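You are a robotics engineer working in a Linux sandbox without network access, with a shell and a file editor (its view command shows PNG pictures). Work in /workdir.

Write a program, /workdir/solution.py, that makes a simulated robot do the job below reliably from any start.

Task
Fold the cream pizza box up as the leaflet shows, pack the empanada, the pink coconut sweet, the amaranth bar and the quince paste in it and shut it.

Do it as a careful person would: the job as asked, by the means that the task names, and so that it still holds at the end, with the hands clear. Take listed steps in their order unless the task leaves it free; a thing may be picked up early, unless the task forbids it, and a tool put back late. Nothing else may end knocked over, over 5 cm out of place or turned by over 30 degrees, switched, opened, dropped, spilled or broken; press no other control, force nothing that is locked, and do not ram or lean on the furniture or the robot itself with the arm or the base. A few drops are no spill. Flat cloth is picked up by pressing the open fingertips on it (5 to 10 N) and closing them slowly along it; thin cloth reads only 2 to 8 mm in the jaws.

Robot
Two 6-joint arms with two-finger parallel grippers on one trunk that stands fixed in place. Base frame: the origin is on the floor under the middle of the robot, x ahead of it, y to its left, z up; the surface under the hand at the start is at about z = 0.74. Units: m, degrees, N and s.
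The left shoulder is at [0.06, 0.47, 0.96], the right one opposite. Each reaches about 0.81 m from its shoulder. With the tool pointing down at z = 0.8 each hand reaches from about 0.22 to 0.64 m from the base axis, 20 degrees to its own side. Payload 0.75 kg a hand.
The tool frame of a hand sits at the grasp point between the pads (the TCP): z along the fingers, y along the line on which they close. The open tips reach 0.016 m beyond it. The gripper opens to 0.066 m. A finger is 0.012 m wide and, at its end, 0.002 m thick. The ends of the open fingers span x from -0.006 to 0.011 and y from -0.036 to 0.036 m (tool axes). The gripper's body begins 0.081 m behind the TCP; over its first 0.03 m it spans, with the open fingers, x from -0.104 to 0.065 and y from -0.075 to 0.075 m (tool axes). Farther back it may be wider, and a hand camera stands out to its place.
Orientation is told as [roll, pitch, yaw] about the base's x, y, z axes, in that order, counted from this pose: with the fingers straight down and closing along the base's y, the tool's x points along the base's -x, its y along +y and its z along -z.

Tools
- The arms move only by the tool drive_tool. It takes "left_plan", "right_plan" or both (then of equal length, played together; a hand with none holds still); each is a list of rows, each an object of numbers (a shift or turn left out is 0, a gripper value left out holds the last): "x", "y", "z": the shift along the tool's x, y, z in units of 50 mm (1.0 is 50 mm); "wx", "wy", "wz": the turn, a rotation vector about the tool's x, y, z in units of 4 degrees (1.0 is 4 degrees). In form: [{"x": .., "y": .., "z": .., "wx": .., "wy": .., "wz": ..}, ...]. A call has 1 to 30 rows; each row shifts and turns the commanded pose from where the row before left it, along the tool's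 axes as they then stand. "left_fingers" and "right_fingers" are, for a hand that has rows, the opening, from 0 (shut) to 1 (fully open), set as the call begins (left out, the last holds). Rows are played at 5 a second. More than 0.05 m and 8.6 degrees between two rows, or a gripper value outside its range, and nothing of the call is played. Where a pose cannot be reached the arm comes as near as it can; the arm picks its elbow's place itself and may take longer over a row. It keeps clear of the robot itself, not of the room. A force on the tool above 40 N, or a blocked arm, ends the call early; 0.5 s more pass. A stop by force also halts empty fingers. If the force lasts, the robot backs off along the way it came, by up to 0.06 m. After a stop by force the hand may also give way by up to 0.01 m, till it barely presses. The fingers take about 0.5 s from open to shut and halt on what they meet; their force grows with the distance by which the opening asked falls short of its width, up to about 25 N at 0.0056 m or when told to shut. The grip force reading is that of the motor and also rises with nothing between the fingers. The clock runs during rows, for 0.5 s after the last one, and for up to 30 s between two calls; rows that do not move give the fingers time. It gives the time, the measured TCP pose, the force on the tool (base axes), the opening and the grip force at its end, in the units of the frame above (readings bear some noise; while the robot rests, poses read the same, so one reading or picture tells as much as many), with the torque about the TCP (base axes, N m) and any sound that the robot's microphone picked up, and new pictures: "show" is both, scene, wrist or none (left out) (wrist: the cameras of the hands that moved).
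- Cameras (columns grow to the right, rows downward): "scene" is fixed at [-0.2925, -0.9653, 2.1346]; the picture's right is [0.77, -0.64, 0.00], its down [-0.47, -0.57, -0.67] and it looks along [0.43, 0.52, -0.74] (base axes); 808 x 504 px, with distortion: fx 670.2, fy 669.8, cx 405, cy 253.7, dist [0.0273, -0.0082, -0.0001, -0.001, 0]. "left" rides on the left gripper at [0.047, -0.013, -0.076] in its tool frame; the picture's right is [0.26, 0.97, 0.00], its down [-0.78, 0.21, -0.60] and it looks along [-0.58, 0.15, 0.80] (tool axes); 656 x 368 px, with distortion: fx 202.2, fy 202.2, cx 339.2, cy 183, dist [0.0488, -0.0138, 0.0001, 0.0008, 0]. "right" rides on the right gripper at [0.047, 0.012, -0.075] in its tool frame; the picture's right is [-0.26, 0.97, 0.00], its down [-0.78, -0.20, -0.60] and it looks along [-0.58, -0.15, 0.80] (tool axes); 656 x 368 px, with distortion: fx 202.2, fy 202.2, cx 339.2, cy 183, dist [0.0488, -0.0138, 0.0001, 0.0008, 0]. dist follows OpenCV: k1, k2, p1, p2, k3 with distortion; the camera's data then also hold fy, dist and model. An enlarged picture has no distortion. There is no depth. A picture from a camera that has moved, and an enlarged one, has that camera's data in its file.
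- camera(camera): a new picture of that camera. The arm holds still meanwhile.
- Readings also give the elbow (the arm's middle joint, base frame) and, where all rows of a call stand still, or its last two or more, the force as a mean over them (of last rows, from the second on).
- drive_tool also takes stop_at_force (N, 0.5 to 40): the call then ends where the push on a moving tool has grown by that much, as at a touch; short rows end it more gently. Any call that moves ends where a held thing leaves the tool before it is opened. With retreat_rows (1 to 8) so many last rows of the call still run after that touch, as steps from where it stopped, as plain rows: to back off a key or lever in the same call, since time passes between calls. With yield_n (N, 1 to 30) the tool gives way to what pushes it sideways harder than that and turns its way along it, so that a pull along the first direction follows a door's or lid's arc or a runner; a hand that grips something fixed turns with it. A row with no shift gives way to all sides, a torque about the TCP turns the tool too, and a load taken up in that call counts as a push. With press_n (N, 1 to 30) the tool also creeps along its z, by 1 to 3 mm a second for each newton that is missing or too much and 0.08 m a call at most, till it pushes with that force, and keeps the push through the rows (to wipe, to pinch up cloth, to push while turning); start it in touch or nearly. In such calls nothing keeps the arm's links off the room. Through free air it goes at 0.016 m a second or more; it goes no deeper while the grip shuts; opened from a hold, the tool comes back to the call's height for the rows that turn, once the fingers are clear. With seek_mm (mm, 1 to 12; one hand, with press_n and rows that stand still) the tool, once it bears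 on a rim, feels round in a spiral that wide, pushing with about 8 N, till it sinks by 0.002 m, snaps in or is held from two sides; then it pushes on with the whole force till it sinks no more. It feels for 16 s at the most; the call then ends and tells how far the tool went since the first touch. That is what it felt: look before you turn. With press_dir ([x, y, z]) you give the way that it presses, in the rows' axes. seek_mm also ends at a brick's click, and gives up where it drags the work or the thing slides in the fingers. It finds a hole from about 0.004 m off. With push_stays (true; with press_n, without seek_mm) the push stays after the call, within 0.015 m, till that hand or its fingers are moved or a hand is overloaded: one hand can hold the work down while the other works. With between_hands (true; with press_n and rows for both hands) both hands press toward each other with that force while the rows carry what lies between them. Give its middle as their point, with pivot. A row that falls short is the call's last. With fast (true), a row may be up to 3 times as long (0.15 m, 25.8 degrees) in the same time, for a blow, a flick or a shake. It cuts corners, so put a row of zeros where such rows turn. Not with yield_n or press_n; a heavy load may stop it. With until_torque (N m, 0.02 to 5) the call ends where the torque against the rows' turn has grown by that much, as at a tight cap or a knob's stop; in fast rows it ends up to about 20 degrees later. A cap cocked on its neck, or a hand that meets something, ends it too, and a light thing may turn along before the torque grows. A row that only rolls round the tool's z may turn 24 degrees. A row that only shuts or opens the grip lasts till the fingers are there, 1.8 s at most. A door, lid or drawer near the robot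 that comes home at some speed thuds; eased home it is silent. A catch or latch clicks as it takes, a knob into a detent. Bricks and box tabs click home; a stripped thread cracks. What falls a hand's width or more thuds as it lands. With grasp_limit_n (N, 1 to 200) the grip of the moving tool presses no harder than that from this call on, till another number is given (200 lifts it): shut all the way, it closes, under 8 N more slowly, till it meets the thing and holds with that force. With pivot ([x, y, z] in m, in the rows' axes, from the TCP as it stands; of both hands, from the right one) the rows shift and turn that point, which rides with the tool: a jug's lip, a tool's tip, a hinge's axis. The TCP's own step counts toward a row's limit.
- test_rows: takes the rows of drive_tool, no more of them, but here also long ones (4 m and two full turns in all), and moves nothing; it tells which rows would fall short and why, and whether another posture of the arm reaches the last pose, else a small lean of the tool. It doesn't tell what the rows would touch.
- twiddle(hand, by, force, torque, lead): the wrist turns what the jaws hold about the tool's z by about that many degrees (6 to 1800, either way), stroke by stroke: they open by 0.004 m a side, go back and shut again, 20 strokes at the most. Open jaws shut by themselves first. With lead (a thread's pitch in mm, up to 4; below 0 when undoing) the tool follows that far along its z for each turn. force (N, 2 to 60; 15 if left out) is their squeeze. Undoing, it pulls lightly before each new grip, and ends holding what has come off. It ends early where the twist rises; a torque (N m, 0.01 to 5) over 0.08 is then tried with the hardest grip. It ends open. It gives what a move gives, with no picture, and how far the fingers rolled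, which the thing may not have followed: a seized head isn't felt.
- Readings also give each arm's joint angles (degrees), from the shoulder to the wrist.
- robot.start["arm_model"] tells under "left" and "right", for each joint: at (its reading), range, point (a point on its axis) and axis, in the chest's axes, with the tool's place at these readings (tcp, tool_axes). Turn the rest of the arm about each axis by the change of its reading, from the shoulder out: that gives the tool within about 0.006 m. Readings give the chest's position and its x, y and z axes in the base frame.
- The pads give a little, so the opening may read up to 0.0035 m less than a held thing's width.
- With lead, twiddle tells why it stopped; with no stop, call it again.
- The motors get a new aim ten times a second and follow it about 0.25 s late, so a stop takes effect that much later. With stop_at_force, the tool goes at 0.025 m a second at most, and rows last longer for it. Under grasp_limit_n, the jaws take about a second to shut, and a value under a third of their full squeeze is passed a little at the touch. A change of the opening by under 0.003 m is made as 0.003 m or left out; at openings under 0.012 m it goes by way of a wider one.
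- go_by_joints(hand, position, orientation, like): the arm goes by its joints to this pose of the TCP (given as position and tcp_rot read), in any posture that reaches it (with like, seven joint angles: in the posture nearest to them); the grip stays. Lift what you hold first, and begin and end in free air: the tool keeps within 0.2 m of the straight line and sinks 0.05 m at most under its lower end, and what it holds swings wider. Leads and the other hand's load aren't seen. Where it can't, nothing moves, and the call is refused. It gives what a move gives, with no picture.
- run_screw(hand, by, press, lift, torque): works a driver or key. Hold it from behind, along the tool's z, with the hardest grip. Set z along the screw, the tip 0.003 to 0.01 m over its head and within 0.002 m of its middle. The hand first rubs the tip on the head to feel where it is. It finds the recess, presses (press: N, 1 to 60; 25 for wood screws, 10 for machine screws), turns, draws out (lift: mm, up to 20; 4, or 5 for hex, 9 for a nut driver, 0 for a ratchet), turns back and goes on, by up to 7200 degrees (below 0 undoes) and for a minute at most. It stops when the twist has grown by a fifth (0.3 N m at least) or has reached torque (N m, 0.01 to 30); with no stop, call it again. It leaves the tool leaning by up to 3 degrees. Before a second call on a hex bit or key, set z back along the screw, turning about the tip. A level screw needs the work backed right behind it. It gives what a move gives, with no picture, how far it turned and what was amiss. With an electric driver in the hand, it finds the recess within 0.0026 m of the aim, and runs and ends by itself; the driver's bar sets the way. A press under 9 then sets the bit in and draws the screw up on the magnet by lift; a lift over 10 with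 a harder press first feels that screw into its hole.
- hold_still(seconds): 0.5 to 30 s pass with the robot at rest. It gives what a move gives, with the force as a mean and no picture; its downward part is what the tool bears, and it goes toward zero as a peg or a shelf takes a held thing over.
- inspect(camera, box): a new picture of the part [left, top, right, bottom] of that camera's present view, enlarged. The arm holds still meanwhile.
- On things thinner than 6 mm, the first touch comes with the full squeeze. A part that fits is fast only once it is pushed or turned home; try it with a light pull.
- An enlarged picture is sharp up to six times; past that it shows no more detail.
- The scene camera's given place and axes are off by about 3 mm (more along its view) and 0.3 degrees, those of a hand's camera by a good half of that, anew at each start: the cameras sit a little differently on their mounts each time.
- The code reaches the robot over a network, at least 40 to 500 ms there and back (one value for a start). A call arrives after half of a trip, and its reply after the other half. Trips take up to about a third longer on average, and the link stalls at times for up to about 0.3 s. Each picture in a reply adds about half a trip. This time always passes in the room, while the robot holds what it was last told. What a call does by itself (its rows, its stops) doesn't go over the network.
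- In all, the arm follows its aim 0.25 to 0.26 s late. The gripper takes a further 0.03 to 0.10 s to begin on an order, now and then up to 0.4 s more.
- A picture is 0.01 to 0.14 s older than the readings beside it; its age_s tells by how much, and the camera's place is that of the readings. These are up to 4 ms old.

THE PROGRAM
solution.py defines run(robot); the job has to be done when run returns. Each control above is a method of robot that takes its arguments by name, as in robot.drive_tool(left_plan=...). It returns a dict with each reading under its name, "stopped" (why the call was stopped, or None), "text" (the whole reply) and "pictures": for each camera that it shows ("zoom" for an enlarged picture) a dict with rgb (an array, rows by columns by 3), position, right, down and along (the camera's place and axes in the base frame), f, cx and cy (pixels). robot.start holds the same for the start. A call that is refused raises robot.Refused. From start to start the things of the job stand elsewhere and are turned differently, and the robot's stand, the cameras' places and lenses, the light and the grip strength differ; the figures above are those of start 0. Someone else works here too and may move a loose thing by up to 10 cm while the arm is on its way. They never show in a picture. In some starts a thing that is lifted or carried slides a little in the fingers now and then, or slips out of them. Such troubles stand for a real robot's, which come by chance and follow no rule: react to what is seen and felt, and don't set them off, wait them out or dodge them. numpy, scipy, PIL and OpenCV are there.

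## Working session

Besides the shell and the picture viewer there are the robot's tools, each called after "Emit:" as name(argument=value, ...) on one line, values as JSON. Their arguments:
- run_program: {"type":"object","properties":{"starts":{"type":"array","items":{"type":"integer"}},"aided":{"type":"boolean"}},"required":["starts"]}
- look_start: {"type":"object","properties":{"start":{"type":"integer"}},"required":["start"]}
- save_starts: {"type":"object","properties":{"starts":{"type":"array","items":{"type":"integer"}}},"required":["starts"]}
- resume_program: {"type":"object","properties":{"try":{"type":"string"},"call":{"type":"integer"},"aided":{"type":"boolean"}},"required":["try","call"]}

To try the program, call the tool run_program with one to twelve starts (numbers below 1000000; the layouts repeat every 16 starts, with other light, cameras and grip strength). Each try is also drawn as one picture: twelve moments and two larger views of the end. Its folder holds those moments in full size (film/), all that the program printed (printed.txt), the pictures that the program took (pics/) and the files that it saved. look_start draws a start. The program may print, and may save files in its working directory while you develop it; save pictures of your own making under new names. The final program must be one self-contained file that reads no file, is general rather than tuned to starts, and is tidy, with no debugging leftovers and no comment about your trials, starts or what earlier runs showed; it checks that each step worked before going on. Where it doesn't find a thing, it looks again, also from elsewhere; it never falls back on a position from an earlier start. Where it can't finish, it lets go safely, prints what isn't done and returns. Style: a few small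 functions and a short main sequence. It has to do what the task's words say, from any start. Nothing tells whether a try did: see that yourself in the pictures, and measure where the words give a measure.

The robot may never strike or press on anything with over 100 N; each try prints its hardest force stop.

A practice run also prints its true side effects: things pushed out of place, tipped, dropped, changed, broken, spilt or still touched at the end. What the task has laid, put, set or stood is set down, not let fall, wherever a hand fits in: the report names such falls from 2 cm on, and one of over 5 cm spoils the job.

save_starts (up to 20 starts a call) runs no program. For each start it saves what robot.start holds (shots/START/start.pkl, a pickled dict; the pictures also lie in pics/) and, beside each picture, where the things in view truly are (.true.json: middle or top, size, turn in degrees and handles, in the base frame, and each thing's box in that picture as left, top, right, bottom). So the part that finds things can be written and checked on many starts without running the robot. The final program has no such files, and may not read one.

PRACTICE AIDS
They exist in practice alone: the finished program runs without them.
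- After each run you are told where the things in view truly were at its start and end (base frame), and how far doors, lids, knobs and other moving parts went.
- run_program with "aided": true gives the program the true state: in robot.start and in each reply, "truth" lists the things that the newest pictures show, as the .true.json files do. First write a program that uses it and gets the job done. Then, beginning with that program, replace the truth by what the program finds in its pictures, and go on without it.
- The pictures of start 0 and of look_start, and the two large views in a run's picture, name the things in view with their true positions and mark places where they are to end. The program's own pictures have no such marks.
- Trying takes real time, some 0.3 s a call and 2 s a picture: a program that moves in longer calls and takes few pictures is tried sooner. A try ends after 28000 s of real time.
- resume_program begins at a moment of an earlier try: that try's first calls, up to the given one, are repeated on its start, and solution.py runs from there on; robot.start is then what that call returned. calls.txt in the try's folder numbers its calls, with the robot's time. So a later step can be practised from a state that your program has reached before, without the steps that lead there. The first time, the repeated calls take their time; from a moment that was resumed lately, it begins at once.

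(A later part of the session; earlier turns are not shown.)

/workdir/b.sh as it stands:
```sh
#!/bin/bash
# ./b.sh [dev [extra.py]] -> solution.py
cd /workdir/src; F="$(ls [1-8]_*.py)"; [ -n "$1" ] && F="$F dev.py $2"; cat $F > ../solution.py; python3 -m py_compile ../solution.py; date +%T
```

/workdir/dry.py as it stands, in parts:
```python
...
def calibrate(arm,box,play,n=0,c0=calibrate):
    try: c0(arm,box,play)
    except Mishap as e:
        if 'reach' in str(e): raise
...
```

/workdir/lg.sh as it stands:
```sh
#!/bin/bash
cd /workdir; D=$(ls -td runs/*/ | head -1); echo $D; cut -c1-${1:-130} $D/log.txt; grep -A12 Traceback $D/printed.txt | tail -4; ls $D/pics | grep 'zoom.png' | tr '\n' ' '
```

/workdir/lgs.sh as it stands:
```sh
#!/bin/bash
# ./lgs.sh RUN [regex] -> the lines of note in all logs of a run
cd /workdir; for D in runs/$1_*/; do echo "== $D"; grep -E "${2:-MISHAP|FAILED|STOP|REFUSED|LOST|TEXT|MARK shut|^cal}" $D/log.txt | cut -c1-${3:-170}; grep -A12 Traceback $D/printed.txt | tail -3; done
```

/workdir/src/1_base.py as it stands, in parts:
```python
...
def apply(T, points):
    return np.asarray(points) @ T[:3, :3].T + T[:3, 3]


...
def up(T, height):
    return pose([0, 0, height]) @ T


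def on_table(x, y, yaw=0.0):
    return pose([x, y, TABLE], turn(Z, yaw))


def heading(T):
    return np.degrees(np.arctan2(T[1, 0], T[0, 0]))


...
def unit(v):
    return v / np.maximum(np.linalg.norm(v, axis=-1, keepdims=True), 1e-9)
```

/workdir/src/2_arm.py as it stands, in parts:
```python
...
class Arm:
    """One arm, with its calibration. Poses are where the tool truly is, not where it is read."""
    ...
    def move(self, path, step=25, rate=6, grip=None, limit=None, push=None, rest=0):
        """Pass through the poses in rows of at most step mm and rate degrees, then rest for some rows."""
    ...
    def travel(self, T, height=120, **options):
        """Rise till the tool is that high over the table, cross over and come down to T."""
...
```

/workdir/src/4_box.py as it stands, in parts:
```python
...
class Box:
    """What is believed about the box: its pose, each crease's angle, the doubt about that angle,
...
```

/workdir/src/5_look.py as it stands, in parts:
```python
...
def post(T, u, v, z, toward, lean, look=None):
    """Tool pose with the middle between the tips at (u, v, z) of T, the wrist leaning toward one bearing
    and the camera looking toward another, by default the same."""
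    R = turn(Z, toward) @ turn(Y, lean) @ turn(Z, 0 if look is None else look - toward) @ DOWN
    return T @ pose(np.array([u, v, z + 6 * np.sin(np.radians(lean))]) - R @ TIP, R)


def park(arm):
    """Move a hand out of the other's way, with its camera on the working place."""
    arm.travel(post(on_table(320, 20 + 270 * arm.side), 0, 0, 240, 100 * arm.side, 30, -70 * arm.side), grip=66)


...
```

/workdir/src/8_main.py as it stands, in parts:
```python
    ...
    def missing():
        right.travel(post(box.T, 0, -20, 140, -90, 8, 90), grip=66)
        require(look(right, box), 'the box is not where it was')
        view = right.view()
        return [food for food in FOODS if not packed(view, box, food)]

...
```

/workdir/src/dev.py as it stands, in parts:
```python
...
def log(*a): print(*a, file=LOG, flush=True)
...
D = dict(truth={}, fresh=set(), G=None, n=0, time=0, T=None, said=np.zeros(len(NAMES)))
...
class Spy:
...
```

Emit:
run_program(starts=[10,11,2,13], aided=true)

```text
start 10: the program ran to its end; ended at 1407 s after 831 calls; force stops 0; side effects: sweet board was pushed out of place; picture: runs/059_start10/film.png
truly, at the start (base frame, m): cream pizza box middle [0.517, 0.189, 0.741], turned -29.0 degrees; empanada middle [0.442, -0.297, 0.759], turned 152.0 degrees; cream pizza box inside top [0.518, 0.19, 0.743], turned -29.0 degrees; pink coconut sweet middle [0.477, -0.217, 0.759], turned 62.0 degrees; amaranth bar middle [0.568, -0.266, 0.758], turned 148.0 degrees; quince paste middle [0.534, -0.343, 0.758], turned 156.0 degrees; sweets board middle [0.505, -0.28, 0.744], turned 62.0 degrees; cream pizza box left front ear middle [0.37, 0.141, 0.741], turned to -0.0 degrees (shut 90.0, open 0.0); cream pizza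 box inner wall middle [0.437, 0.043, 0.741], turned to 0.0 degrees (shut 90.0, open 0.0); cream pizza box wall top middle [0.45, 0.067, 0.741], turned to -0.0 degrees (shut 90.0, open 0.0); cream pizza box front wall middle [0.464, 0.091, 0.741], turned to -0.0 degrees (shut 90.0, open 0.0); cream pizza box left side middle [0.424, 0.24, 0.741], turned to 0.0 degrees (shut 90.0, open 0.0); cream pizza box right front ear middle [0.556, 0.039, 0.741], turned to -0.0 degrees (shut 90.0, open 0.0)
truly, at the end (base frame, m): cream pizza box middle [0.406, -0.224, 0.741], turned 2.0 degrees; empanada middle [0.371, -0.191, 0.753], turned -87.0 degrees; cream pizza box inside top [0.406, -0.222, 0.743], turned 2.0 degrees; pink coconut sweet middle [0.37, -0.255, 0.753], turned 150.0 degrees; amaranth bar middle [0.436, -0.191, 0.752], turned -88.0 degrees; quince paste middle [0.437, -0.258, 0.752], turned -88.0 degrees; cream pizza box wall top middle [0.409, -0.307, 0.791], turned to 78.7 degrees (shut 90.0, open 0.0); cream pizza box inner wall middle [0.409, -0.303, 0.768], turned to 100.3 degrees (shut 90.0, open 0.0); cream pizza box front wall middle [0.409, -0.311, 0.766], turned to 89.5 degrees (shut 90.0, open 0.0); cream pizza box left side middle [0.324, -0.227, 0.766], turned to 88.9 degrees (shut 90.0, open 0.0); cream pizza box right front ear middle [0.462, -0.305, 0.767], turned to 89.6 degrees (shut 90.0, open 0.0); cream pizza box right side middle [0.488, -0.221, 0.766], turned to 88.7 degrees (shut 90.0, open 0.0); cream pizza box left back ear middle [0.349, -0.142, 0.766], turned to 89.2 degrees (shut 90.0, open 0.0); cream pizza box right back ear middle [0.458, -0.139, 0.767], turned to 89.8 degrees (shut 90.0, open 0.0); cream pizza box back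 wall middle [0.403, -0.119, 0.758], turned to 41.2 degrees (shut 90.0, open 0.0); cream pizza box left lid wing middle [0.326, -0.061, 0.85], turned to 96.2 degrees (shut 90.0, open 0.0)
truly, parts that move: cream pizza box left front ear turns from 90 (shut) to 0 (open) degrees: -0 at the start, -23.2 to 137.5 on the way, 89.6 at the end; cream pizza box inner wall turns from 90 (shut) to 0 (open) degrees: 0 at the start, 0 to 150.9 on the way, 100.3 at the end; cream pizza box wall top turns from 90 (shut) to 0 (open) degrees: -0 at the start, -0 to 81.1 on the way, 78.7 at the end; cream pizza box front wall turns from 90 (shut) to 0 (open) degrees: -0 at the start, -0.1 to 90.6 on the way, 89.5 at the end; cream pizza box left side turns from 90 (shut) to 0 (open) degrees: 0 at the start, 0 to 140.7 on the way, 88.9 at the end; cream pizza box right front ear turns from 90 (shut) to 0 (open) degrees: -0 at the start, -25.9 to 138.4 on the way, 89.6 at the end; cream pizza box right side turns from 90 (shut) to 0 (open) degrees: 0 at the start, 0 to 142.2 on the way, 88.7 at the end; cream pizza box back wall turns from 90 (shut) to 0 (open) degrees: -0 at the start, -0.1 to 90.5 on the way, 41.2 at the end
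pack: not all of the food is in the box
pack: not all of the food is in the box

start 11: the program ran to its end; ended at 1782 s after 1055 calls; force stops 0; side effects: none; picture: runs/059_start11/film.png
truly, at the start (base frame, m): cream pizza box middle [0.382, 0.055, 0.741], turned 52.0 degrees; empanada middle [0.377, -0.336, 0.759], turned 178.0 degrees; cream pizza box inside top [0.381, 0.056, 0.743], turned 52.0 degrees; pink coconut sweet middle [0.374, -0.249, 0.759], turned 88.0 degrees; amaranth bar middle [0.477, -0.253, 0.758], turned 174.0 degrees; quince paste middle [0.48, -0.337, 0.758], turned -178.0 degrees; sweets board middle [0.427, -0.293, 0.744], turned 88.0 degrees; cream pizza box left side middle [0.316, -0.028, 0.741], turned to 0.0 degrees (shut 90.0, open 0.0); cream pizza box left back ear middle [0.23, 0.041, 0.741], turned to 0.0 degrees (shut 90.0, open 0.0); cream pizza box back wall middle [0.295, 0.124, 0.741], turned to -0.0 degrees (shut 90.0, open 0.0); cream pizza box left front ear middle [0.405, -0.098, 0.741], turned to -0.0 degrees (shut 90.0, open 0.0); cream pizza box front wall middle [0.469, -0.014, 0.741], turned to -0.0 degrees (shut 90.0, open 0.0); cream pizza box left lid wing middle [0.15, 0.117, 0.741], turned to 0.0 degrees (shut 90.0, open 0.0); cream pizza box wall top middle [0.491, -0.031, 0.741], turned to -0.0 degrees (shut 90.0, open 0.0); cream pizza box lid middle [0.212, 0.19, 0.741], turned to -0.0 degrees (shut 90.0, open 0.0); cream pizza box right side middle [0.448, 0.138, 0.741], turned to -0.0 degrees (shut 90.0, open 0.0)
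truly, at the end (base frame, m): cream pizza box middle [0.386, -0.135, 0.741], turned -1.0 degrees; empanada middle [0.354, -0.098, 0.753], turned -91.0 degrees; cream pizza box inside top [0.386, -0.134, 0.743], turned -1.0 degrees; pink coconut sweet middle [0.349, -0.168, 0.753], turned 178.0 degrees; amaranth bar middle [0.417, -0.101, 0.752], turned -92.0 degrees; quince paste middle [0.414, -0.171, 0.752], turned -91.0 degrees; cream pizza box wall top middle [0.384, -0.219, 0.791], turned to 78.4 degrees (shut 90.0, open 0.0); cream pizza box inner wall middle [0.384, -0.215, 0.768], turned to 100.6 degrees (shut 90.0, open 0.0); cream pizza box front wall middle [0.383, -0.222, 0.766], turned to 89.5 degrees (shut 90.0, open 0.0); cream pizza box left side middle [0.304, -0.133, 0.766], turned to 88.8 degrees (shut 90.0, open 0.0); cream pizza box right side middle [0.468, -0.138, 0.766], turned to 88.6 degrees (shut 90.0, open 0.0); cream pizza box left back ear middle [0.333, -0.05, 0.767], turned to 88.1 degrees (shut 90.0, open 0.0); cream pizza box right back ear middle [0.442, -0.054, 0.767], turned to 90.8 degrees (shut 90.0, open 0.0); cream pizza box back wall middle [0.388, -0.03, 0.758], turned to 41.4 degrees (shut 90.0, open 0.0); cream pizza box left lid wing middle [0.316, 0.033, 0.849], turned to 99.0 degrees (shut 90.0, open 0.0); cream pizza box right lid wing middle [0.464, 0.029, 0.849], turned to 98.3 degrees (shut 90.0, open 0.0)
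truly, parts that move: cream pizza box left side turns from 90 (shut) to 0 (open) degrees: 0 at the start, 0 to 139.3 on the way, 88.8 at the end; cream pizza box left back ear turns from 90 (shut) to 0 (open) degrees: 0 at the start, -9.9 to 150.3 on the way, 88.1 at the end; cream pizza box back wall turns from 90 (shut) to 0 (open) degrees: -0 at the start, -0.1 to 90.5 on the way, 41.4 at the end; cream pizza box left front ear turns from 90 (shut) to 0 (open) degrees: -0 at the start, -26.6 to 137.1 on the way, 89.6 at the end; cream pizza box front wall turns from 90 (shut) to 0 (open) degrees: -0 at the start, -0.1 to 90.6 on the way, 89.5 at the end; cream pizza box left lid wing turns from 90 (shut) to 0 (open) degrees: 0 at the start, 0 to 167.6 on the way, 99 at the end; cream pizza box wall top turns from 90 (shut) to 0 (open) degrees: -0 at the start, -0 to 80.7 on the way, 78.4 at the end; cream pizza box lid turns from 90 (shut) to 0 (open) degrees: -0 at the start, -0.6 to 18.6 on the way, 6.3 at the end
calibrate_left: the box does not slide to its working place
pack: not all of the food is in the box

start 2: the program ran to its end; ended at 1124 s after 745 calls; force stops 0; side effects: none; picture: runs/059_start2/film.png
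truly, at the start (base frame, m): cream pizza box middle [0.419, 0.199, 0.741], turned -2.0 degrees; empanada middle [0.506, -0.229, 0.759], turned 39.0 degrees; cream pizza box inside top [0.419, 0.2, 0.743], turned -2.0 degrees; pink coconut sweet middle [0.566, -0.292, 0.759], turned -51.0 degrees; amaranth bar middle [0.486, -0.357, 0.758], turned 35.0 degrees; quince paste middle [0.428, -0.296, 0.758], turned 43.0 degrees; cream pizza box left front ear middle [0.309, 0.09, 0.741], turned to -0.0 degrees (shut 90.0, open 0.0); cream pizza box wall top middle [0.414, 0.06, 0.741], turned to -0.0 degrees (shut 90.0, open 0.0); cream pizza box inner wall middle [0.413, 0.032, 0.741], turned to 0.0 degrees (shut 90.0, open 0.0); cream pizza box front wall middle [0.415, 0.088, 0.741], turned to -0.0 degrees (shut 90.0, open 0.0); sweets board middle [0.497, -0.294, 0.744], turned -51.0 degrees; cream pizza box left side middle [0.313, 0.203, 0.741], turned to 0.0 degrees (shut 90.0, open 0.0); cream pizza box right front ear middle [0.521, 0.083, 0.741], turned to -0.0 degrees (shut 90.0, open 0.0); cream pizza box right side middle [0.525, 0.195, 0.741], turned to 0.0 degrees (shut 90.0, open 0.0); cream pizza box left back ear middle [0.317, 0.313, 0.741], turned to 0.0 degrees (shut 90.0, open 0.0); cream pizza box back wall middle [0.423, 0.31, 0.741], turned to -0.0 degrees (shut 90.0, open 0.0)
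truly, at the end (base frame, m): cream pizza box middle [0.403, 0.088, 0.742], turned 3.0 degrees; empanada middle [0.506, -0.229, 0.759], turned 39.0 degrees; cream pizza box inside top [0.403, 0.09, 0.743], turned 3.0 degrees; pink coconut sweet middle [0.566, -0.292, 0.759], turned -51.0 degrees; amaranth bar middle [0.486, -0.357, 0.758], turned 35.0 degrees; quince paste middle [0.428, -0.296, 0.758], turned 43.0 degrees; cream pizza box inner wall middle [0.409, -0.026, 0.792], turned to 74.8 degrees (shut 90.0, open 0.0); cream pizza box wall top middle [0.41, -0.041, 0.772], turned to 23.8 degrees (shut 90.0, open 0.0); cream pizza box left front ear middle [0.348, -0.005, 0.772], turned to 76.0 degrees (shut 90.0, open 0.0); cream pizza box right front ear middle [0.463, 0.002, 0.769], turned to 78.6 degrees (shut 90.0, open 0.0); cream pizza box front wall middle [0.409, -0.019, 0.755], turned to 34.0 degrees (shut 90.0, open 0.0); cream pizza box left side middle [0.316, 0.083, 0.766], turned to 77.2 degrees (shut 90.0, open 0.0); cream pizza box right side middle [0.486, 0.092, 0.766], turned to 84.7 degrees (shut 90.0, open 0.0); cream pizza box left back ear middle [0.335, 0.18, 0.771], turned to 62.2 degrees (shut 90.0, open 0.0); cream pizza box right back ear middle [0.457, 0.186, 0.768], turned to 63.4 degrees (shut 90.0, open 0.0); cream pizza box back wall middle [0.397, 0.199, 0.742], turned to 0.0 degrees (shut 90.0, open 0.0)
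truly, parts that move: cream pizza box left front ear turns from 90 (shut) to 0 (open) degrees: -0 at the start, -27.8 to 135.6 on the way, 76 at the end; cream pizza box wall top turns from 90 (shut) to 0 (open) degrees: -0 at the start, -0 to 58.4 on the way, 23.8 at the end; cream pizza box inner wall turns from 90 (shut) to 0 (open) degrees: 0 at the start, 0 to 146.9 on the way, 74.8 at the end; cream pizza box front wall turns from 90 (shut) to 0 (open) degrees: -0 at the start, -0.1 to 90.6 on the way, 34 at the end; cream pizza box left side turns from 90 (shut) to 0 (open) degrees: 0 at the start, 0 to 141.1 on the way, 77.2 at the end; cream pizza box right front ear turns from 90 (shut) to 0 (open) degrees: -0 at the start, -26.2 to 138.5 on the way, 78.6 at the end; cream pizza box right side turns from 90 (shut) to 0 (open) degrees: 0 at the start, 0 to 141.6 on the way, 84.7 at the end; cream pizza box left back ear turns from 90 (shut) to 0 (open) degrees: 0 at the start, -13.7 to 132.1 on the way, 62.2 at the end
fold_front: the right hand cannot reach there
fold_front: the tabs of the inner wall are not in their slots

start 13: the program ran to its end; ended at 1946 s after 1099 calls; force stops 0; side effects: none; picture: runs/059_start13/film.png
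truly, at the start (base frame, m): cream pizza box middle [0.435, 0.091, 0.741], turned 31.0 degrees; empanada middle [0.476, -0.284, 0.759], turned 117.0 degrees; cream pizza box inside top [0.434, 0.093, 0.743], turned 31.0 degrees; pink coconut sweet middle [0.549, -0.238, 0.759], turned 27.0 degrees; amaranth bar middle [0.597, -0.33, 0.758], turned 113.0 degrees; quince paste middle [0.525, -0.374, 0.758], turned 121.0 degrees; cream pizza box left side middle [0.344, 0.037, 0.741], turned to 0.0 degrees (shut 90.0, open 0.0); cream pizza box left back ear middle [0.287, 0.132, 0.741], turned to 0.0 degrees (shut 90.0, open 0.0); cream pizza box left front ear middle [0.402, -0.06, 0.741], turned to -0.0 degrees (shut 90.0, open 0.0); cream pizza box back wall middle [0.378, 0.187, 0.741], turned to -0.0 degrees (shut 90.0, open 0.0); cream pizza box left lid wing middle [0.24, 0.232, 0.741], turned to 0.0 degrees (shut 90.0, open 0.0); sweets board middle [0.537, -0.306, 0.744], turned 27.0 degrees; cream pizza box front wall middle [0.492, -0.004, 0.741], turned to -0.0 degrees (shut 90.0, open 0.0); cream pizza box wall top middle [0.506, -0.028, 0.741], turned to -0.0 degrees (shut 90.0, open 0.0); cream pizza box lid middle [0.324, 0.278, 0.741], turned to -0.0 degrees (shut 90.0, open 0.0); cream pizza box inner wall middle [0.52, -0.052, 0.741], turned to 0.0 degrees (shut 90.0, open 0.0)
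truly, at the end (base frame, m): cream pizza box middle [0.376, 0.034, 0.742], turned 0.0 degrees; empanada middle [0.476, -0.284, 0.759], turned 117.0 degrees; cream pizza box inside top [0.376, 0.036, 0.743], turned 0.0 degrees; pink coconut sweet middle [0.549, -0.238, 0.759], turned 27.0 degrees; amaranth bar middle [0.597, -0.33, 0.758], turned 113.0 degrees; quince paste middle [0.525, -0.374, 0.758], turned 121.0 degrees; cream pizza box wall top middle [0.376, -0.049, 0.791], turned to 77.2 degrees (shut 90.0, open 0.0); cream pizza box inner wall middle [0.376, -0.045, 0.768], turned to 101.7 degrees (shut 90.0, open 0.0); cream pizza box front wall middle [0.376, -0.052, 0.766], turned to 89.6 degrees (shut 90.0, open 0.0); cream pizza box left front ear middle [0.323, -0.049, 0.766], turned to 89.6 degrees (shut 90.0, open 0.0); cream pizza box right side middle [0.458, 0.034, 0.766], turned to 88.8 degrees (shut 90.0, open 0.0); cream pizza box left side middle [0.295, 0.035, 0.766], turned to 89.7 degrees (shut 90.0, open 0.0); cream pizza box right back ear middle [0.432, 0.114, 0.767], turned to 97.1 degrees (shut 90.0, open 0.0); cream pizza box left back ear middle [0.323, 0.116, 0.766], turned to 93.5 degrees (shut 90.0, open 0.0); cream pizza box back wall middle [0.377, 0.146, 0.742], turned to -0.0 degrees (shut 90.0, open 0.0); sweets board middle [0.537, -0.306, 0.744], turned 27.0 degrees
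truly, parts that move: cream pizza box left side turns from 90 (shut) to 0 (open) degrees: 0 at the start, 0 to 140.3 on the way, 89.7 at the end; cream pizza box left back ear turns from 90 (shut) to 0 (open) degrees: 0 at the start, -11.9 to 154.2 on the way, 93.5 at the end; cream pizza box left front ear turns from 90 (shut) to 0 (open) degrees: -0 at the start, -26.1 to 137.5 on the way, 89.6 at the end; cream pizza box back wall turns from 90 (shut) to 0 (open) degrees: -0 at the start, -0 to 0.1 on the way, -0 at the end; cream pizza box left lid wing turns from 90 (shut) to 0 (open) degrees: 0 at the start, 0 to 0 on the way, 0 at the end; cream pizza box front wall turns from 90 (shut) to 0 (open) degrees: -0 at the start, -0.1 to 90.6 on the way, 89.6 at the end; cream pizza box wall top turns from 90 (shut) to 0 (open) degrees: -0 at the start, -0 to 79.7 on the way, 77.2 at the end; cream pizza box lid turns from 90 (shut) to 0 (open) degrees: -0 at the start, -0.1 to -0 on the way, 0 at the end
fold_lid_panels: the box does not slide to its working place
fold_lid_panels: the box does not slide to its working place
```

```bash
cd /workdir; ./lgs.sh 059 'MISHAP|FAILED|STOP|REFUSED|LOST|TEXT|MARK (shut|calibrate_left)|^cal|OFF'
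```

```text
== runs/059_start10/
cal left [-0.3 -0.1 -0.1  2.5 -0.8  4.1] [-1.2 -0.6 -0.3  0.  -0.  -0. ] [ 3.9 -4.2 -0.6]
cal left [-0.6 -0.  -0.   2.6 -0.8  4.2] [-1.3 -0.6 -0.4  0.  -0.  -0. ] [ 3.2 -2.  -0.2]
MARK calibrate_left 159.9 [402. 133.] -7  01:49
cal right [-1.4 -0.   0.   3.8  0.3 -1.6] [ 1.5  1.4 -1.  -0.  -0.  -0.1] [ 2.6 -2.4 -0.1]
23 sweep:SL SL107 moved [ 5 -2 -2] | OFF [0 0 0] BL-8
24 sweep:SL SL136 FL-20 BL-3 | OFF [0 1 0] FL+19
28 sweep:SR SR104 | OFF [0 0 0] FR-6
33 sweep:SR SR85 FR-12 BR-6 | OFF [ 3  1 -1]
43 crimp:IW BL66 BR67 | OFF [0 0 0] BL+10 BR+10
  TEXT 735.8 heard: click, click
75 sweep:WL WL163 | OFF [0 0 0] WL+6
78 sweep:WR BR97 WR86 moved [5 4 5] | OFF [-1  1  0] BR-7
99 put  | OFF [-2 -7 -1]
105 put  | OFF [-3 -7 -1]
115 put  | OFF [-3 -6  0]
MISHAP not all of the food is in the box pack:1326 FW90 WT79 IW100 BW42 LID7 LF63 SL89 FL90 BL89 WL96 SR89 FR90 BR90 WR96
132 put  moved [  3 -85   0] | LOST [-3 85  0]
MISHAP not all of the food is in the box pack:1326 FW90 WT79 IW100 BW42 LID7 LF63 SL89 FL90 BL89 WL96 SR89 FR90 BR90 WR96
148 put  moved [  2 -89   0] | LOST [-3 89  0]
MISHAP not all of the food is in the box pack:1326 FW90 WT79 IW100 BW41 LID7 LF63 SL89 FL90 BL89 WL96 SR89 FR90 BR90 WR96
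FAILED pack
== runs/059_start11/
cal left [ 0.1 -0.1 -0.4 -2.4 -1.2  1.6] [1.1 0.4 0.9 0.  0.1 0. ] [11.4 -2.3  0.6]
MISHAP the box does not slide to its working place bring:790<calibrate_left:1241 
cal left [ 0.1 -0.4 -0.1 -2.4 -1.3  1.7] [0.3 0.5 0.9 0.  0.2 0.1] [11.2  1.8  0.7]
cal left [ 0.  -0.4 -0.2 -2.4 -1.3  1.7] [0.4 0.3 1.1 0.  0.2 0.1] [9.7 7.2 0.7]
MARK calibrate_left 453.1 [399. 117.] 7  05:22
cal right [ 0.5 -0.2  0.2  0.4 -1.3 -2.8] [ 1.8 -0.9 -2.6 -0.   0.  -0. ] [9.4 7.9 0.7]
54 sweep:SL SL116 | OFF [0 0 0] BL-7
55 sweep:SL SL133 FL-21 | OFF [0 0 0] FL+20
58 sweep:SL SL83 FL-12 BL0 | OFF [0 0 0] FL-12
60 sweep:SR SR100 moved [-5  2  2] | OFF [1 0 0] FR-7 BR-7
69 turn_ear:righ SR76 BR76 | OFF [0 0 0] SR+6
75 crimp:IW BL61 BR62 | OFF [0 0 0] BL+12 BR+14
76 crimp:IW  | OFF [ 0 -1  0] IW+11
78 crimp:IW  | OFF [ 0 -1  0] IW+11
86 turn_ear:righ SL83 | OFF [ 0 -1  0] SR+6 FR+6
  TEXT 1120.5 heard: click, click
112 sweep:WL BL97 WL113 moved [-4 -1 -4] | OFF [1 0 0] BL-8
117 sweep:WR WR166 | OFF [ 3 -1  1] WR+7
137 put LID7 | OFF [ 0 -4  0] WR+11
138 put  | OFF [ 0 -6  0]
142 put  | OFF [-1 -6  0]
152 put  | OFF [-1 -7  0]
MISHAP not all of the food is in the box pack:1326 FW90 WT78 IW101 BW43 LID7 LF62 SL89 FL90 BL88 WL99 SR89 FR90 BR91 WR98
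169 put  moved [  7 -88  -3] | LOST [-11  87   3]
MISHAP not all of the food is in the box pack:1326 FW90 WT78 IW101 BW41 LID6 LF62 SL89 FL90 BL88 WL99 SR89 FR90 BR91 WR98
FAILED pack
== runs/059_start13/
cal left [ 0.4  0.   0.3 -3.6 -0.7  0.4] [ 0.1 -0.5 -3.9  0.2 -0.1 -0.1] [8.5 4.7 0.9]
cal left [ 0.4 -0.1  0.4 -3.6 -0.7  0.3] [ 0.  -0.8 -3.5  0.2 -0.1 -0.1] [6.2 7.  0.7]
MARK calibrate_left 335.4 [394. 115.] 11  03:35
cal right [-0.2 -0.  -0.1  3.  -1.8  4.8] [-0.1 -3.4 -1.1  0.  -0.1 -0. ] [4.3 8.  0.7]
51 sweep:SL SL84 FL-11 BL0 | OFF [2 1 0] FL-12
58 sweep:SR SR84 FR-11 BR-1 | OFF [3 1 0] FR-9
66 crimp:IW BL65 BR66 | OFF [-1  0  0] BL+10 BR+10
  STOP roll_front stopped in row 2 (right hand): the held thing left the tool; the comma
  TEXT 1074.1 heard: click, click
MISHAP the box does not slide to its working place bring:790<fold_lid_panels:1290 FW90 WT77 IW102 SL90 FL90 BL94 SR89 FR90 BR97
MISHAP the box does not slide to its working place bring:790<fold_lid_panels:1290 FW90 WT77 IW102 SL90 FL90 BL94 SR89 FR90 BR97
MISHAP the box does not slide to its working place bring:790<fold_lid_panels:1290 FW90 WT77 IW102 SL90 FL90 BL94 SR89 FR90 BR97
FAILED fold_lid_panels
== runs/059_start2/
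cal left [-0.8 -0.  -0.1  5.2  1.1  2.1] [1.  0.4 1.2 0.2 0.2 0.1] [-6.1 -7.3 -0.8]
cal left [-0.7  0.1 -0.1  5.2  1.   2.1] [1.  0.6 0.5 0.1 0.2 0.1] [-8.1 -7.7 -0.9]
MARK calibrate_left 114.3 [404. 135.] 0  01:01
cal right [-1.8 -0.4  0.1  2.8  1.5 -0.4] [-0.3 -0.1 -3.3 -0.2 -0.2 -0.1] [-8.  -7.7 -1. ]
13 sweep:SL SL118 | OFF [1 0 0] BL-6
16 sweep:SL FL-28 BL-11 | OFF [1 0 0] BL+6
17 sweep:SL SL84 FL-13 BL0 | OFF [2 1 0] BL-10
19 sweep:SR SR98 moved [-5  1  2] | OFF [0 0 0] FR-7 BR-7
28 turn_ear:righ SR76 BR78 | OFF [1 0 0] SR+10
34 crimp:IW BL64 BR65 | OFF [-1  0  0] BL+10 BR+10
  STOP roll_front stopped in row 4 (right hand): the held thing left the tool; the comma
MISHAP the right hand cannot reach there joints:163<move:236<roll_front:959<fold_front:1281 FW90 WT48 IW124 SL87 FL90 BL62 SR87 FR90 BR63
48 find:IW FW52 WT26 IW88 SL84 FL83 moved [  3 -17  -1] | OFF [0 1 0] WT-26 IW+22 FL-6
73 hold FR83 | OFF [-2  0  0] FW-50
75 press_front FW34 FL76 FR79 moved [-1 59  2] | OFF [  0 -53   0] FW+56 WT+29 IW+32 FL+14 FR+12
MISHAP the tabs of the inner wall are not in their slots press_front:979<fold_front:1282 FW34 WT28 IW86 SL77 FL76 BL62 SR85 FR79 BR63
MISHAP the box does not slide to its working place bring:790<fold_front:1278 FW34 WT24 IW75 SL77 FL76 BL62 SR85 FR79 BR63
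FAILED fold_front
```

```bash
cd /workdir
grep -E "bring" runs/059_start13/log.txt | cut -c1-60 | awk 'NR<=22' | tr '\n' ';'; echo; grep -E "bring" runs/059_start10/log.txt | cut -c1-60| tr '\n' ';'; echo;  grep -E "bring|MARK" runs/059_start2/log.txt | cut -c1-50| head -12 | tr '\n' ';'; echo; sed -n '/MARK open_lid/,$p' runs/059_start10/log.txt | cut -c1-90 | head -32
```

```text
3 bring  moved [  4 -17  16];5 bring  moved [-12   2   8];7 bring  moved [-21  -7  21];9 bring  moved [-21  -7  21];11 bring  moved [-21  -7  21];13 bring  moved [-20  -6  21];15 bring  moved [-14  -4  17];17 bring  moved [-7 -2 13];19 bring  moved [-5 -2 12];21 bring  moved [-5 -2 11];23 bring  moved [-5 -2 11];25 bring  moved [-6 -2 11];28 bring  moved [-1 -2  9];30 bring  moved [ 2 -1  5];32 bring  moved [5 2 2];34 bring  moved [-11   2   2];64 bring  moved [-3  6  0];86 bring  moved [-11  88  -1];88 bring  moved [-11  88  -1];90 bring  moved [-11  88  -1];92 bring  moved [-11  88  -1];94 bring  moved [-11  88  -1];
3 bring  moved [ 0 -2  7];5 bring  moved [-45   6 -11];7 bring  moved [-23   2 -10];9 bring  moved [ 0  3 -3];12 bring  moved [-17   1  -3];39 bring  moved [ 1 22  1];41 bring  moved [-6  0 -1];63 bring  moved [-5 27 -1];65 bring  moved [-5  0 -1];
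MARK calibrate_left 114.3 [404. 135.] 0  01:01;MARK calibrate_right 164.0 [404. 135.] 0  01:41;MARK fold_sides 373.7 [399. 135.] 1 SL78 FL-13 BL7;30 bring  moved [ 0 33  0];32 bring  moved [0 6 0];MARK fold_front_ears 534.9 [398.  56.] 1 IW29 SL84;50 bring  moved [  3 -15  -1];52 bring  moved [  3 -15  -1];54 bring  moved [  3 -15  -1];56 bring  moved [  2 -15  -1];58 bring  moved [  3 -15  -1];60 bring  moved [  2 -15  -1];
MARK open_lid 1099.7 [392. -48.] 2 FW90 WT79 IW100 BW43 LID7 LF63 SL89 FL90 BL89 WL96 SR89
  width 35.0 z 15.4
99 put  | OFF [-2 -7 -1]
101 packed empa 0.84 [0 1 0 0] [-34  34   3] -88
103 hover amar 0.58 [-5  2  0 -1] [ 146 -244    9] 149
104 hover amar 0.51 [-6  1  0 -1] [ 146 -244    9] 149
  width 34.7 z 15.4
105 put  | OFF [-3 -7 -1]
107 packed amar 0.74 [ 1  1  0 -3] [31 31  3] -89
108 hover pink 0.43 [-5 -2  0  0] [  79 -173    9] 62
  width 44.9 z 14.3
112 packed pink 0.83 [0 2 0 0] [-30 -32   3] 154
113 hover quin 0.80 [ 2  1  0 -7] [ 131 -304    9] 159
  width 31.3 z 14.3
115 put  | OFF [-3 -6  0]
117 packed quin 0.89 [ 0 -1  0  1] [ 30 -33   3] -89
119 packed empa 0.83 [1 1 0 0] [-34  34   3] -88
120 packed amar 0.76 [-1  0  0  1] [31 31  3] -89
121 packed pink 0.77 [-1  0  0  0] [-30 -32   3] 154
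122 packed quin 0.36 None [ 30 -33   3] -89
MISHAP not all of the food is in the box pack:1326 FW90 WT79 IW100 BW42 LID7 LF63 SL89 FL9
125 packed empa 0.84 [1 1 0 0] [-34  34   3] -88
126 packed amar 0.74 [-1  0  0  1] [31 31  3] -89
127 packed pink 0.76 [-1  0  0  0] [-30 -32   3] 154
128 packed quin 0.36 None [ 30 -33   3] -89
129 hover quin 0.86 [ 4 -3  6  1] [ 30 -33   3] -89
130 hover quin 0.85 [ 2 -1  6  1] [ 30 -33   3] -89
  width 31.3 z 14.3
132 put  moved [  3 -85   0] | LOST [-3 85  0]
133 packed quin 0.89 [ 0 -1  0  1] [ 30 -31   3] -89
135 packed empa 0.83 [ 1  1  0 -1] [-34  34   3] -87
136 packed amar 0.73 [0 0 0 0] [31 31  3] -88
```

```bash
cd /workdir; cat > src/x_drag.py <<'E'

def run(robot):
    robot = Spy(robot)
    left, right = Arm(robot, 'left'), Arm(robot, 'right'); left.other, right.other = right, left
    box = Box(on_table(430, 100)); park(right); calibrate(left, box, 30, 4)
    last = {}
    def rd(s, reply, read0=Arm.read): last.update(reply); read0(s, reply)
    Arm.read = rd
    def drag(d, force, opening, lean, side, look=None, v=60):
        T0 = D['G'] @ D['T']; p = apply(T0, v * Y); d = np.r_[d, 0]
        at = lambda p, z: post(on_table(*p[:2]), 0, 0, z, 90, lean, look)
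        left.travel(at(p, 13), 40, grip=opening); left.move([at(p, 7), at(p, 3)], step=3); f0 = np.array(last['left_ft_force'])
        left.move(at(p, 3), push=-force * Z); a = left.T; f1 = np.array(last['left_ft_force'])
        left.move(at(p + d, 3), step=10, push=side * unit(d) - force * Z, rest=1); b = left.T; f2 = np.array(last['left_ft_force'])
        left.move(up(left.T, 30)); m = apply(D['G'] @ D['T'], v * Y) - p
        return '%3d/%2d z%.1f F%2d>%2d,%2d' % (m @ unit(d), (b[:3, 3] - a[:3, 3]) @ unit(d), (b[2, 3] - at(p, 3)[2, 3]), f1[2], f2[2], f2 @ unit(d))
    for cfg in [(12, 0, 25, 6), (12, 0, 25, 0), (20, 0, 25, 0), (12, 60, 25, 0), (12, 12, 25, 0), (12, 0, 0, 0), (20, 0, 10, 0), (12, 0, 25, 0, 0), (20, 40, 25, 0)]:
        out = []
        for d in ((0, -40), (0, 40), (-40, 0), (40, 0)):
            try: out.append(drag(d, *cfg))
            except Mishap as e: out.append(str(e)[-12:])
        log(cfg, ' | '.join(out), D['T'][:2, 3].round(), round(heading(D['T'])))
E
./b.sh dev x_drag.py
```

```text
19:42:03
```

Emit:
run_program(starts=[13], aided=true)

```text
start 13: the program ran to its end; ended at 347 s after 205 calls; force stops 0; side effects: sweet box right side is still touched; picture: runs/060_start13/film.png
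truly, at the start (base frame, m): cream pizza box middle [0.435, 0.091, 0.741], turned 31.0 degrees; empanada middle [0.476, -0.284, 0.759], turned 117.0 degrees; cream pizza box inside top [0.434, 0.093, 0.743], turned 31.0 degrees; pink coconut sweet middle [0.549, -0.238, 0.759], turned 27.0 degrees; amaranth bar middle [0.597, -0.33, 0.758], turned 113.0 degrees; quince paste middle [0.525, -0.374, 0.758], turned 121.0 degrees; cream pizza box left side middle [0.344, 0.037, 0.741], turned to 0.0 degrees (shut 90.0, open 0.0); cream pizza box left back ear middle [0.287, 0.132, 0.741], turned to 0.0 degrees (shut 90.0, open 0.0); cream pizza box left front ear middle [0.402, -0.06, 0.741], turned to -0.0 degrees (shut 90.0, open 0.0); cream pizza box back wall middle [0.378, 0.187, 0.741], turned to -0.0 degrees (shut 90.0, open 0.0); cream pizza box left lid wing middle [0.24, 0.232, 0.741], turned to 0.0 degrees (shut 90.0, open 0.0); sweets board middle [0.537, -0.306, 0.744], turned 27.0 degrees; cream pizza box front wall middle [0.492, -0.004, 0.741], turned to -0.0 degrees (shut 90.0, open 0.0); cream pizza box wall top middle [0.506, -0.028, 0.741], turned to -0.0 degrees (shut 90.0, open 0.0); cream pizza box lid middle [0.324, 0.278, 0.741], turned to -0.0 degrees (shut 90.0, open 0.0); cream pizza box inner wall middle [0.52, -0.052, 0.741], turned to 0.0 degrees (shut 90.0, open 0.0)
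truly, at the end (base frame, m): cream pizza box middle [0.289, 0.24, 0.751], turned 46.0 degrees; empanada middle [0.476, -0.284, 0.759], turned 117.0 degrees; cream pizza box inside top [0.288, 0.241, 0.753], turned 46.0 degrees; pink coconut sweet middle [0.549, -0.238, 0.759], turned 27.0 degrees; amaranth bar middle [0.597, -0.33, 0.758], turned 113.0 degrees; quince paste middle [0.525, -0.374, 0.758], turned 121.0 degrees; cream pizza box right side middle [0.361, 0.316, 0.77], turned to 0.1 degrees (shut 90.0, open 0.0); cream pizza box right front ear middle [0.439, 0.237, 0.789], turned to 0.0 degrees (shut 90.0, open 0.0); cream pizza box right back ear middle [0.285, 0.393, 0.75], turned to 0.1 degrees (shut 90.0, open 0.0); cream pizza box front wall middle [0.366, 0.162, 0.771], turned to 0.1 degrees (shut 90.0, open 0.0); cream pizza box back wall middle [0.212, 0.318, 0.732], turned to -0.2 degrees (shut 90.0, open 0.0); cream pizza box wall top middle [0.385, 0.142, 0.775], turned to 0.0 degrees (shut 90.0, open 0.0); cream pizza box inner wall middle [0.404, 0.123, 0.78], turned to 0.0 degrees (shut 90.0, open 0.0); cream pizza box left side middle [0.217, 0.164, 0.733], turned to 0.1 degrees (shut 90.0, open 0.0); cream pizza box left front ear middle [0.295, 0.086, 0.753], turned to 0.0 degrees (shut 90.0, open 0.0); cream pizza box left back ear middle [0.141, 0.242, 0.714], turned to 0.1 degrees (shut 90.0, open 0.0)
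truly, parts that move: cream pizza box left side turns from 90 (shut) to 0 (open) degrees: 0 at the start, 0 to 0.1 on the way, 0.1 at the end; cream pizza box left back ear turns from 90 (shut) to 0 (open) degrees: 0 at the start, 0 to 0.1 on the way, 0.1 at the end; cream pizza box left front ear turns from 90 (shut) to 0 (open) degrees: -0 at the start, -0 to -0 on the way, 0 at the end; cream pizza box back wall turns from 90 (shut) to 0 (open) degrees: -0 at the start, -0.9 to 0.1 on the way, -0.2 at the end; cream pizza box left lid wing turns from 90 (shut) to 0 (open) degrees: 0 at the start, 0 to 0 on the way, 0 at the end; cream pizza box front wall turns from 90 (shut) to 0 (open) degrees: -0 at the start, -0 to 0.2 on the way, 0.1 at the end; cream pizza box wall top turns from 90 (shut) to 0 (open) degrees: -0 at the start, -0 to -0 on the way, 0 at the end; cream pizza box lid turns from 90 (shut) to 0 (open) degrees: -0 at the start, -1.2 to -0 on the way, -1.2 at the end
```

```bash
cd /workdir; ./lg.sh 200
```

```text
runs/060_start13/
cal left [ 0.4  0.2  0.3 -3.6 -0.7  0.3] [ 0.  -0.4 -4.   0.2 -0.1 -0.1] [8.6 4.6 0.8]
(12, 0, 25, 6)  27/45 z-0.5 F 5> 7,-10 |  45/46 z-0.9 F 6> 9,-11 |  45/47 z-0.5 F 6> 9,-15 |   9/49 z-0.4 F 5> 3,-11 [396. 114.] 32
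(12, 0, 25, 0)  29/35 z-0.4 F 4>10,-8 |  37/38 z-0.8 F 6> 6,-11 |  34/36 z-0.5 F 5> 4,-13 |  29/33 z-0.5 F 3> 9,-11 [385. 129.] 32
(20, 0, 25, 0)  31/32 z-0.7 F13>19,-13 |  39/39 z-0.9 F13>11,-11 |  34/34 z-0.6 F14>10,-13 |  29/30 z-1.0 F12>19,-17 [375. 143.] 32
(12, 60, 25, 0)  29/36 z-0.4 F 4>10,-10 |  36/41 z-0.6 F 6> 4,-10 |  32/35 z-0.1 F 4> 6,-13 |  27/35 z-0.6 F 8> 9,-11 [365. 154.] 33
(12, 12, 25, 0)  29/34 z-0.4 F 4>10,-9 |  39/40 z-0.7 F 6> 4,-9 |  34/37 z-0.5 F 5> 4,-12 |  23/35 z-0.2 F 4> 8,-11 [353. 171.] 35
(12, 0, 0, 0)  31/38 z-0.2 F 9> 8,-11 |  36/37 z-0.2 F10> 4,-11 |  34/38 z-0.0 F12> 4,-11 |  26/39 z-0.1 F 7> 5,-9 [345. 178.] 35
(20, 0, 10, 0)  31/33 z-0.4 F11>19,-15 |  37/38 z-0.6 F13> 9,-12 |  35/36 z-0.3 F11>10,-14 |  31/32 z-0.6 F11>18,-15 [336. 187.] 35
(12, 0, 25, 0, 0)   0/38 z-1.7 F 4> 5,-5 |  34/41 z-2.4 F 4> 1,-7 |  31/40 z-2.4 F 5> 0,-11 |   0/37 z-0.5 F 4> 3,-8 [302. 227.] 36
  TEXT 337.5 left hand out of reach, approached as far as the arm can: row 2 (row 2: the arm would meet the robot's body; short by 0.01 m and 0.0 degrees)
(20, 40, 25, 0)  33/35 z-0.5 F 6>16,-12 |  39/41 z-0.6 F 6> 9,-11 |  10/ 8 z-0.5 F 8> 5,-10 |  -5/30 z-0.8 F 5>16,-16 [289. 240.] 46
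```

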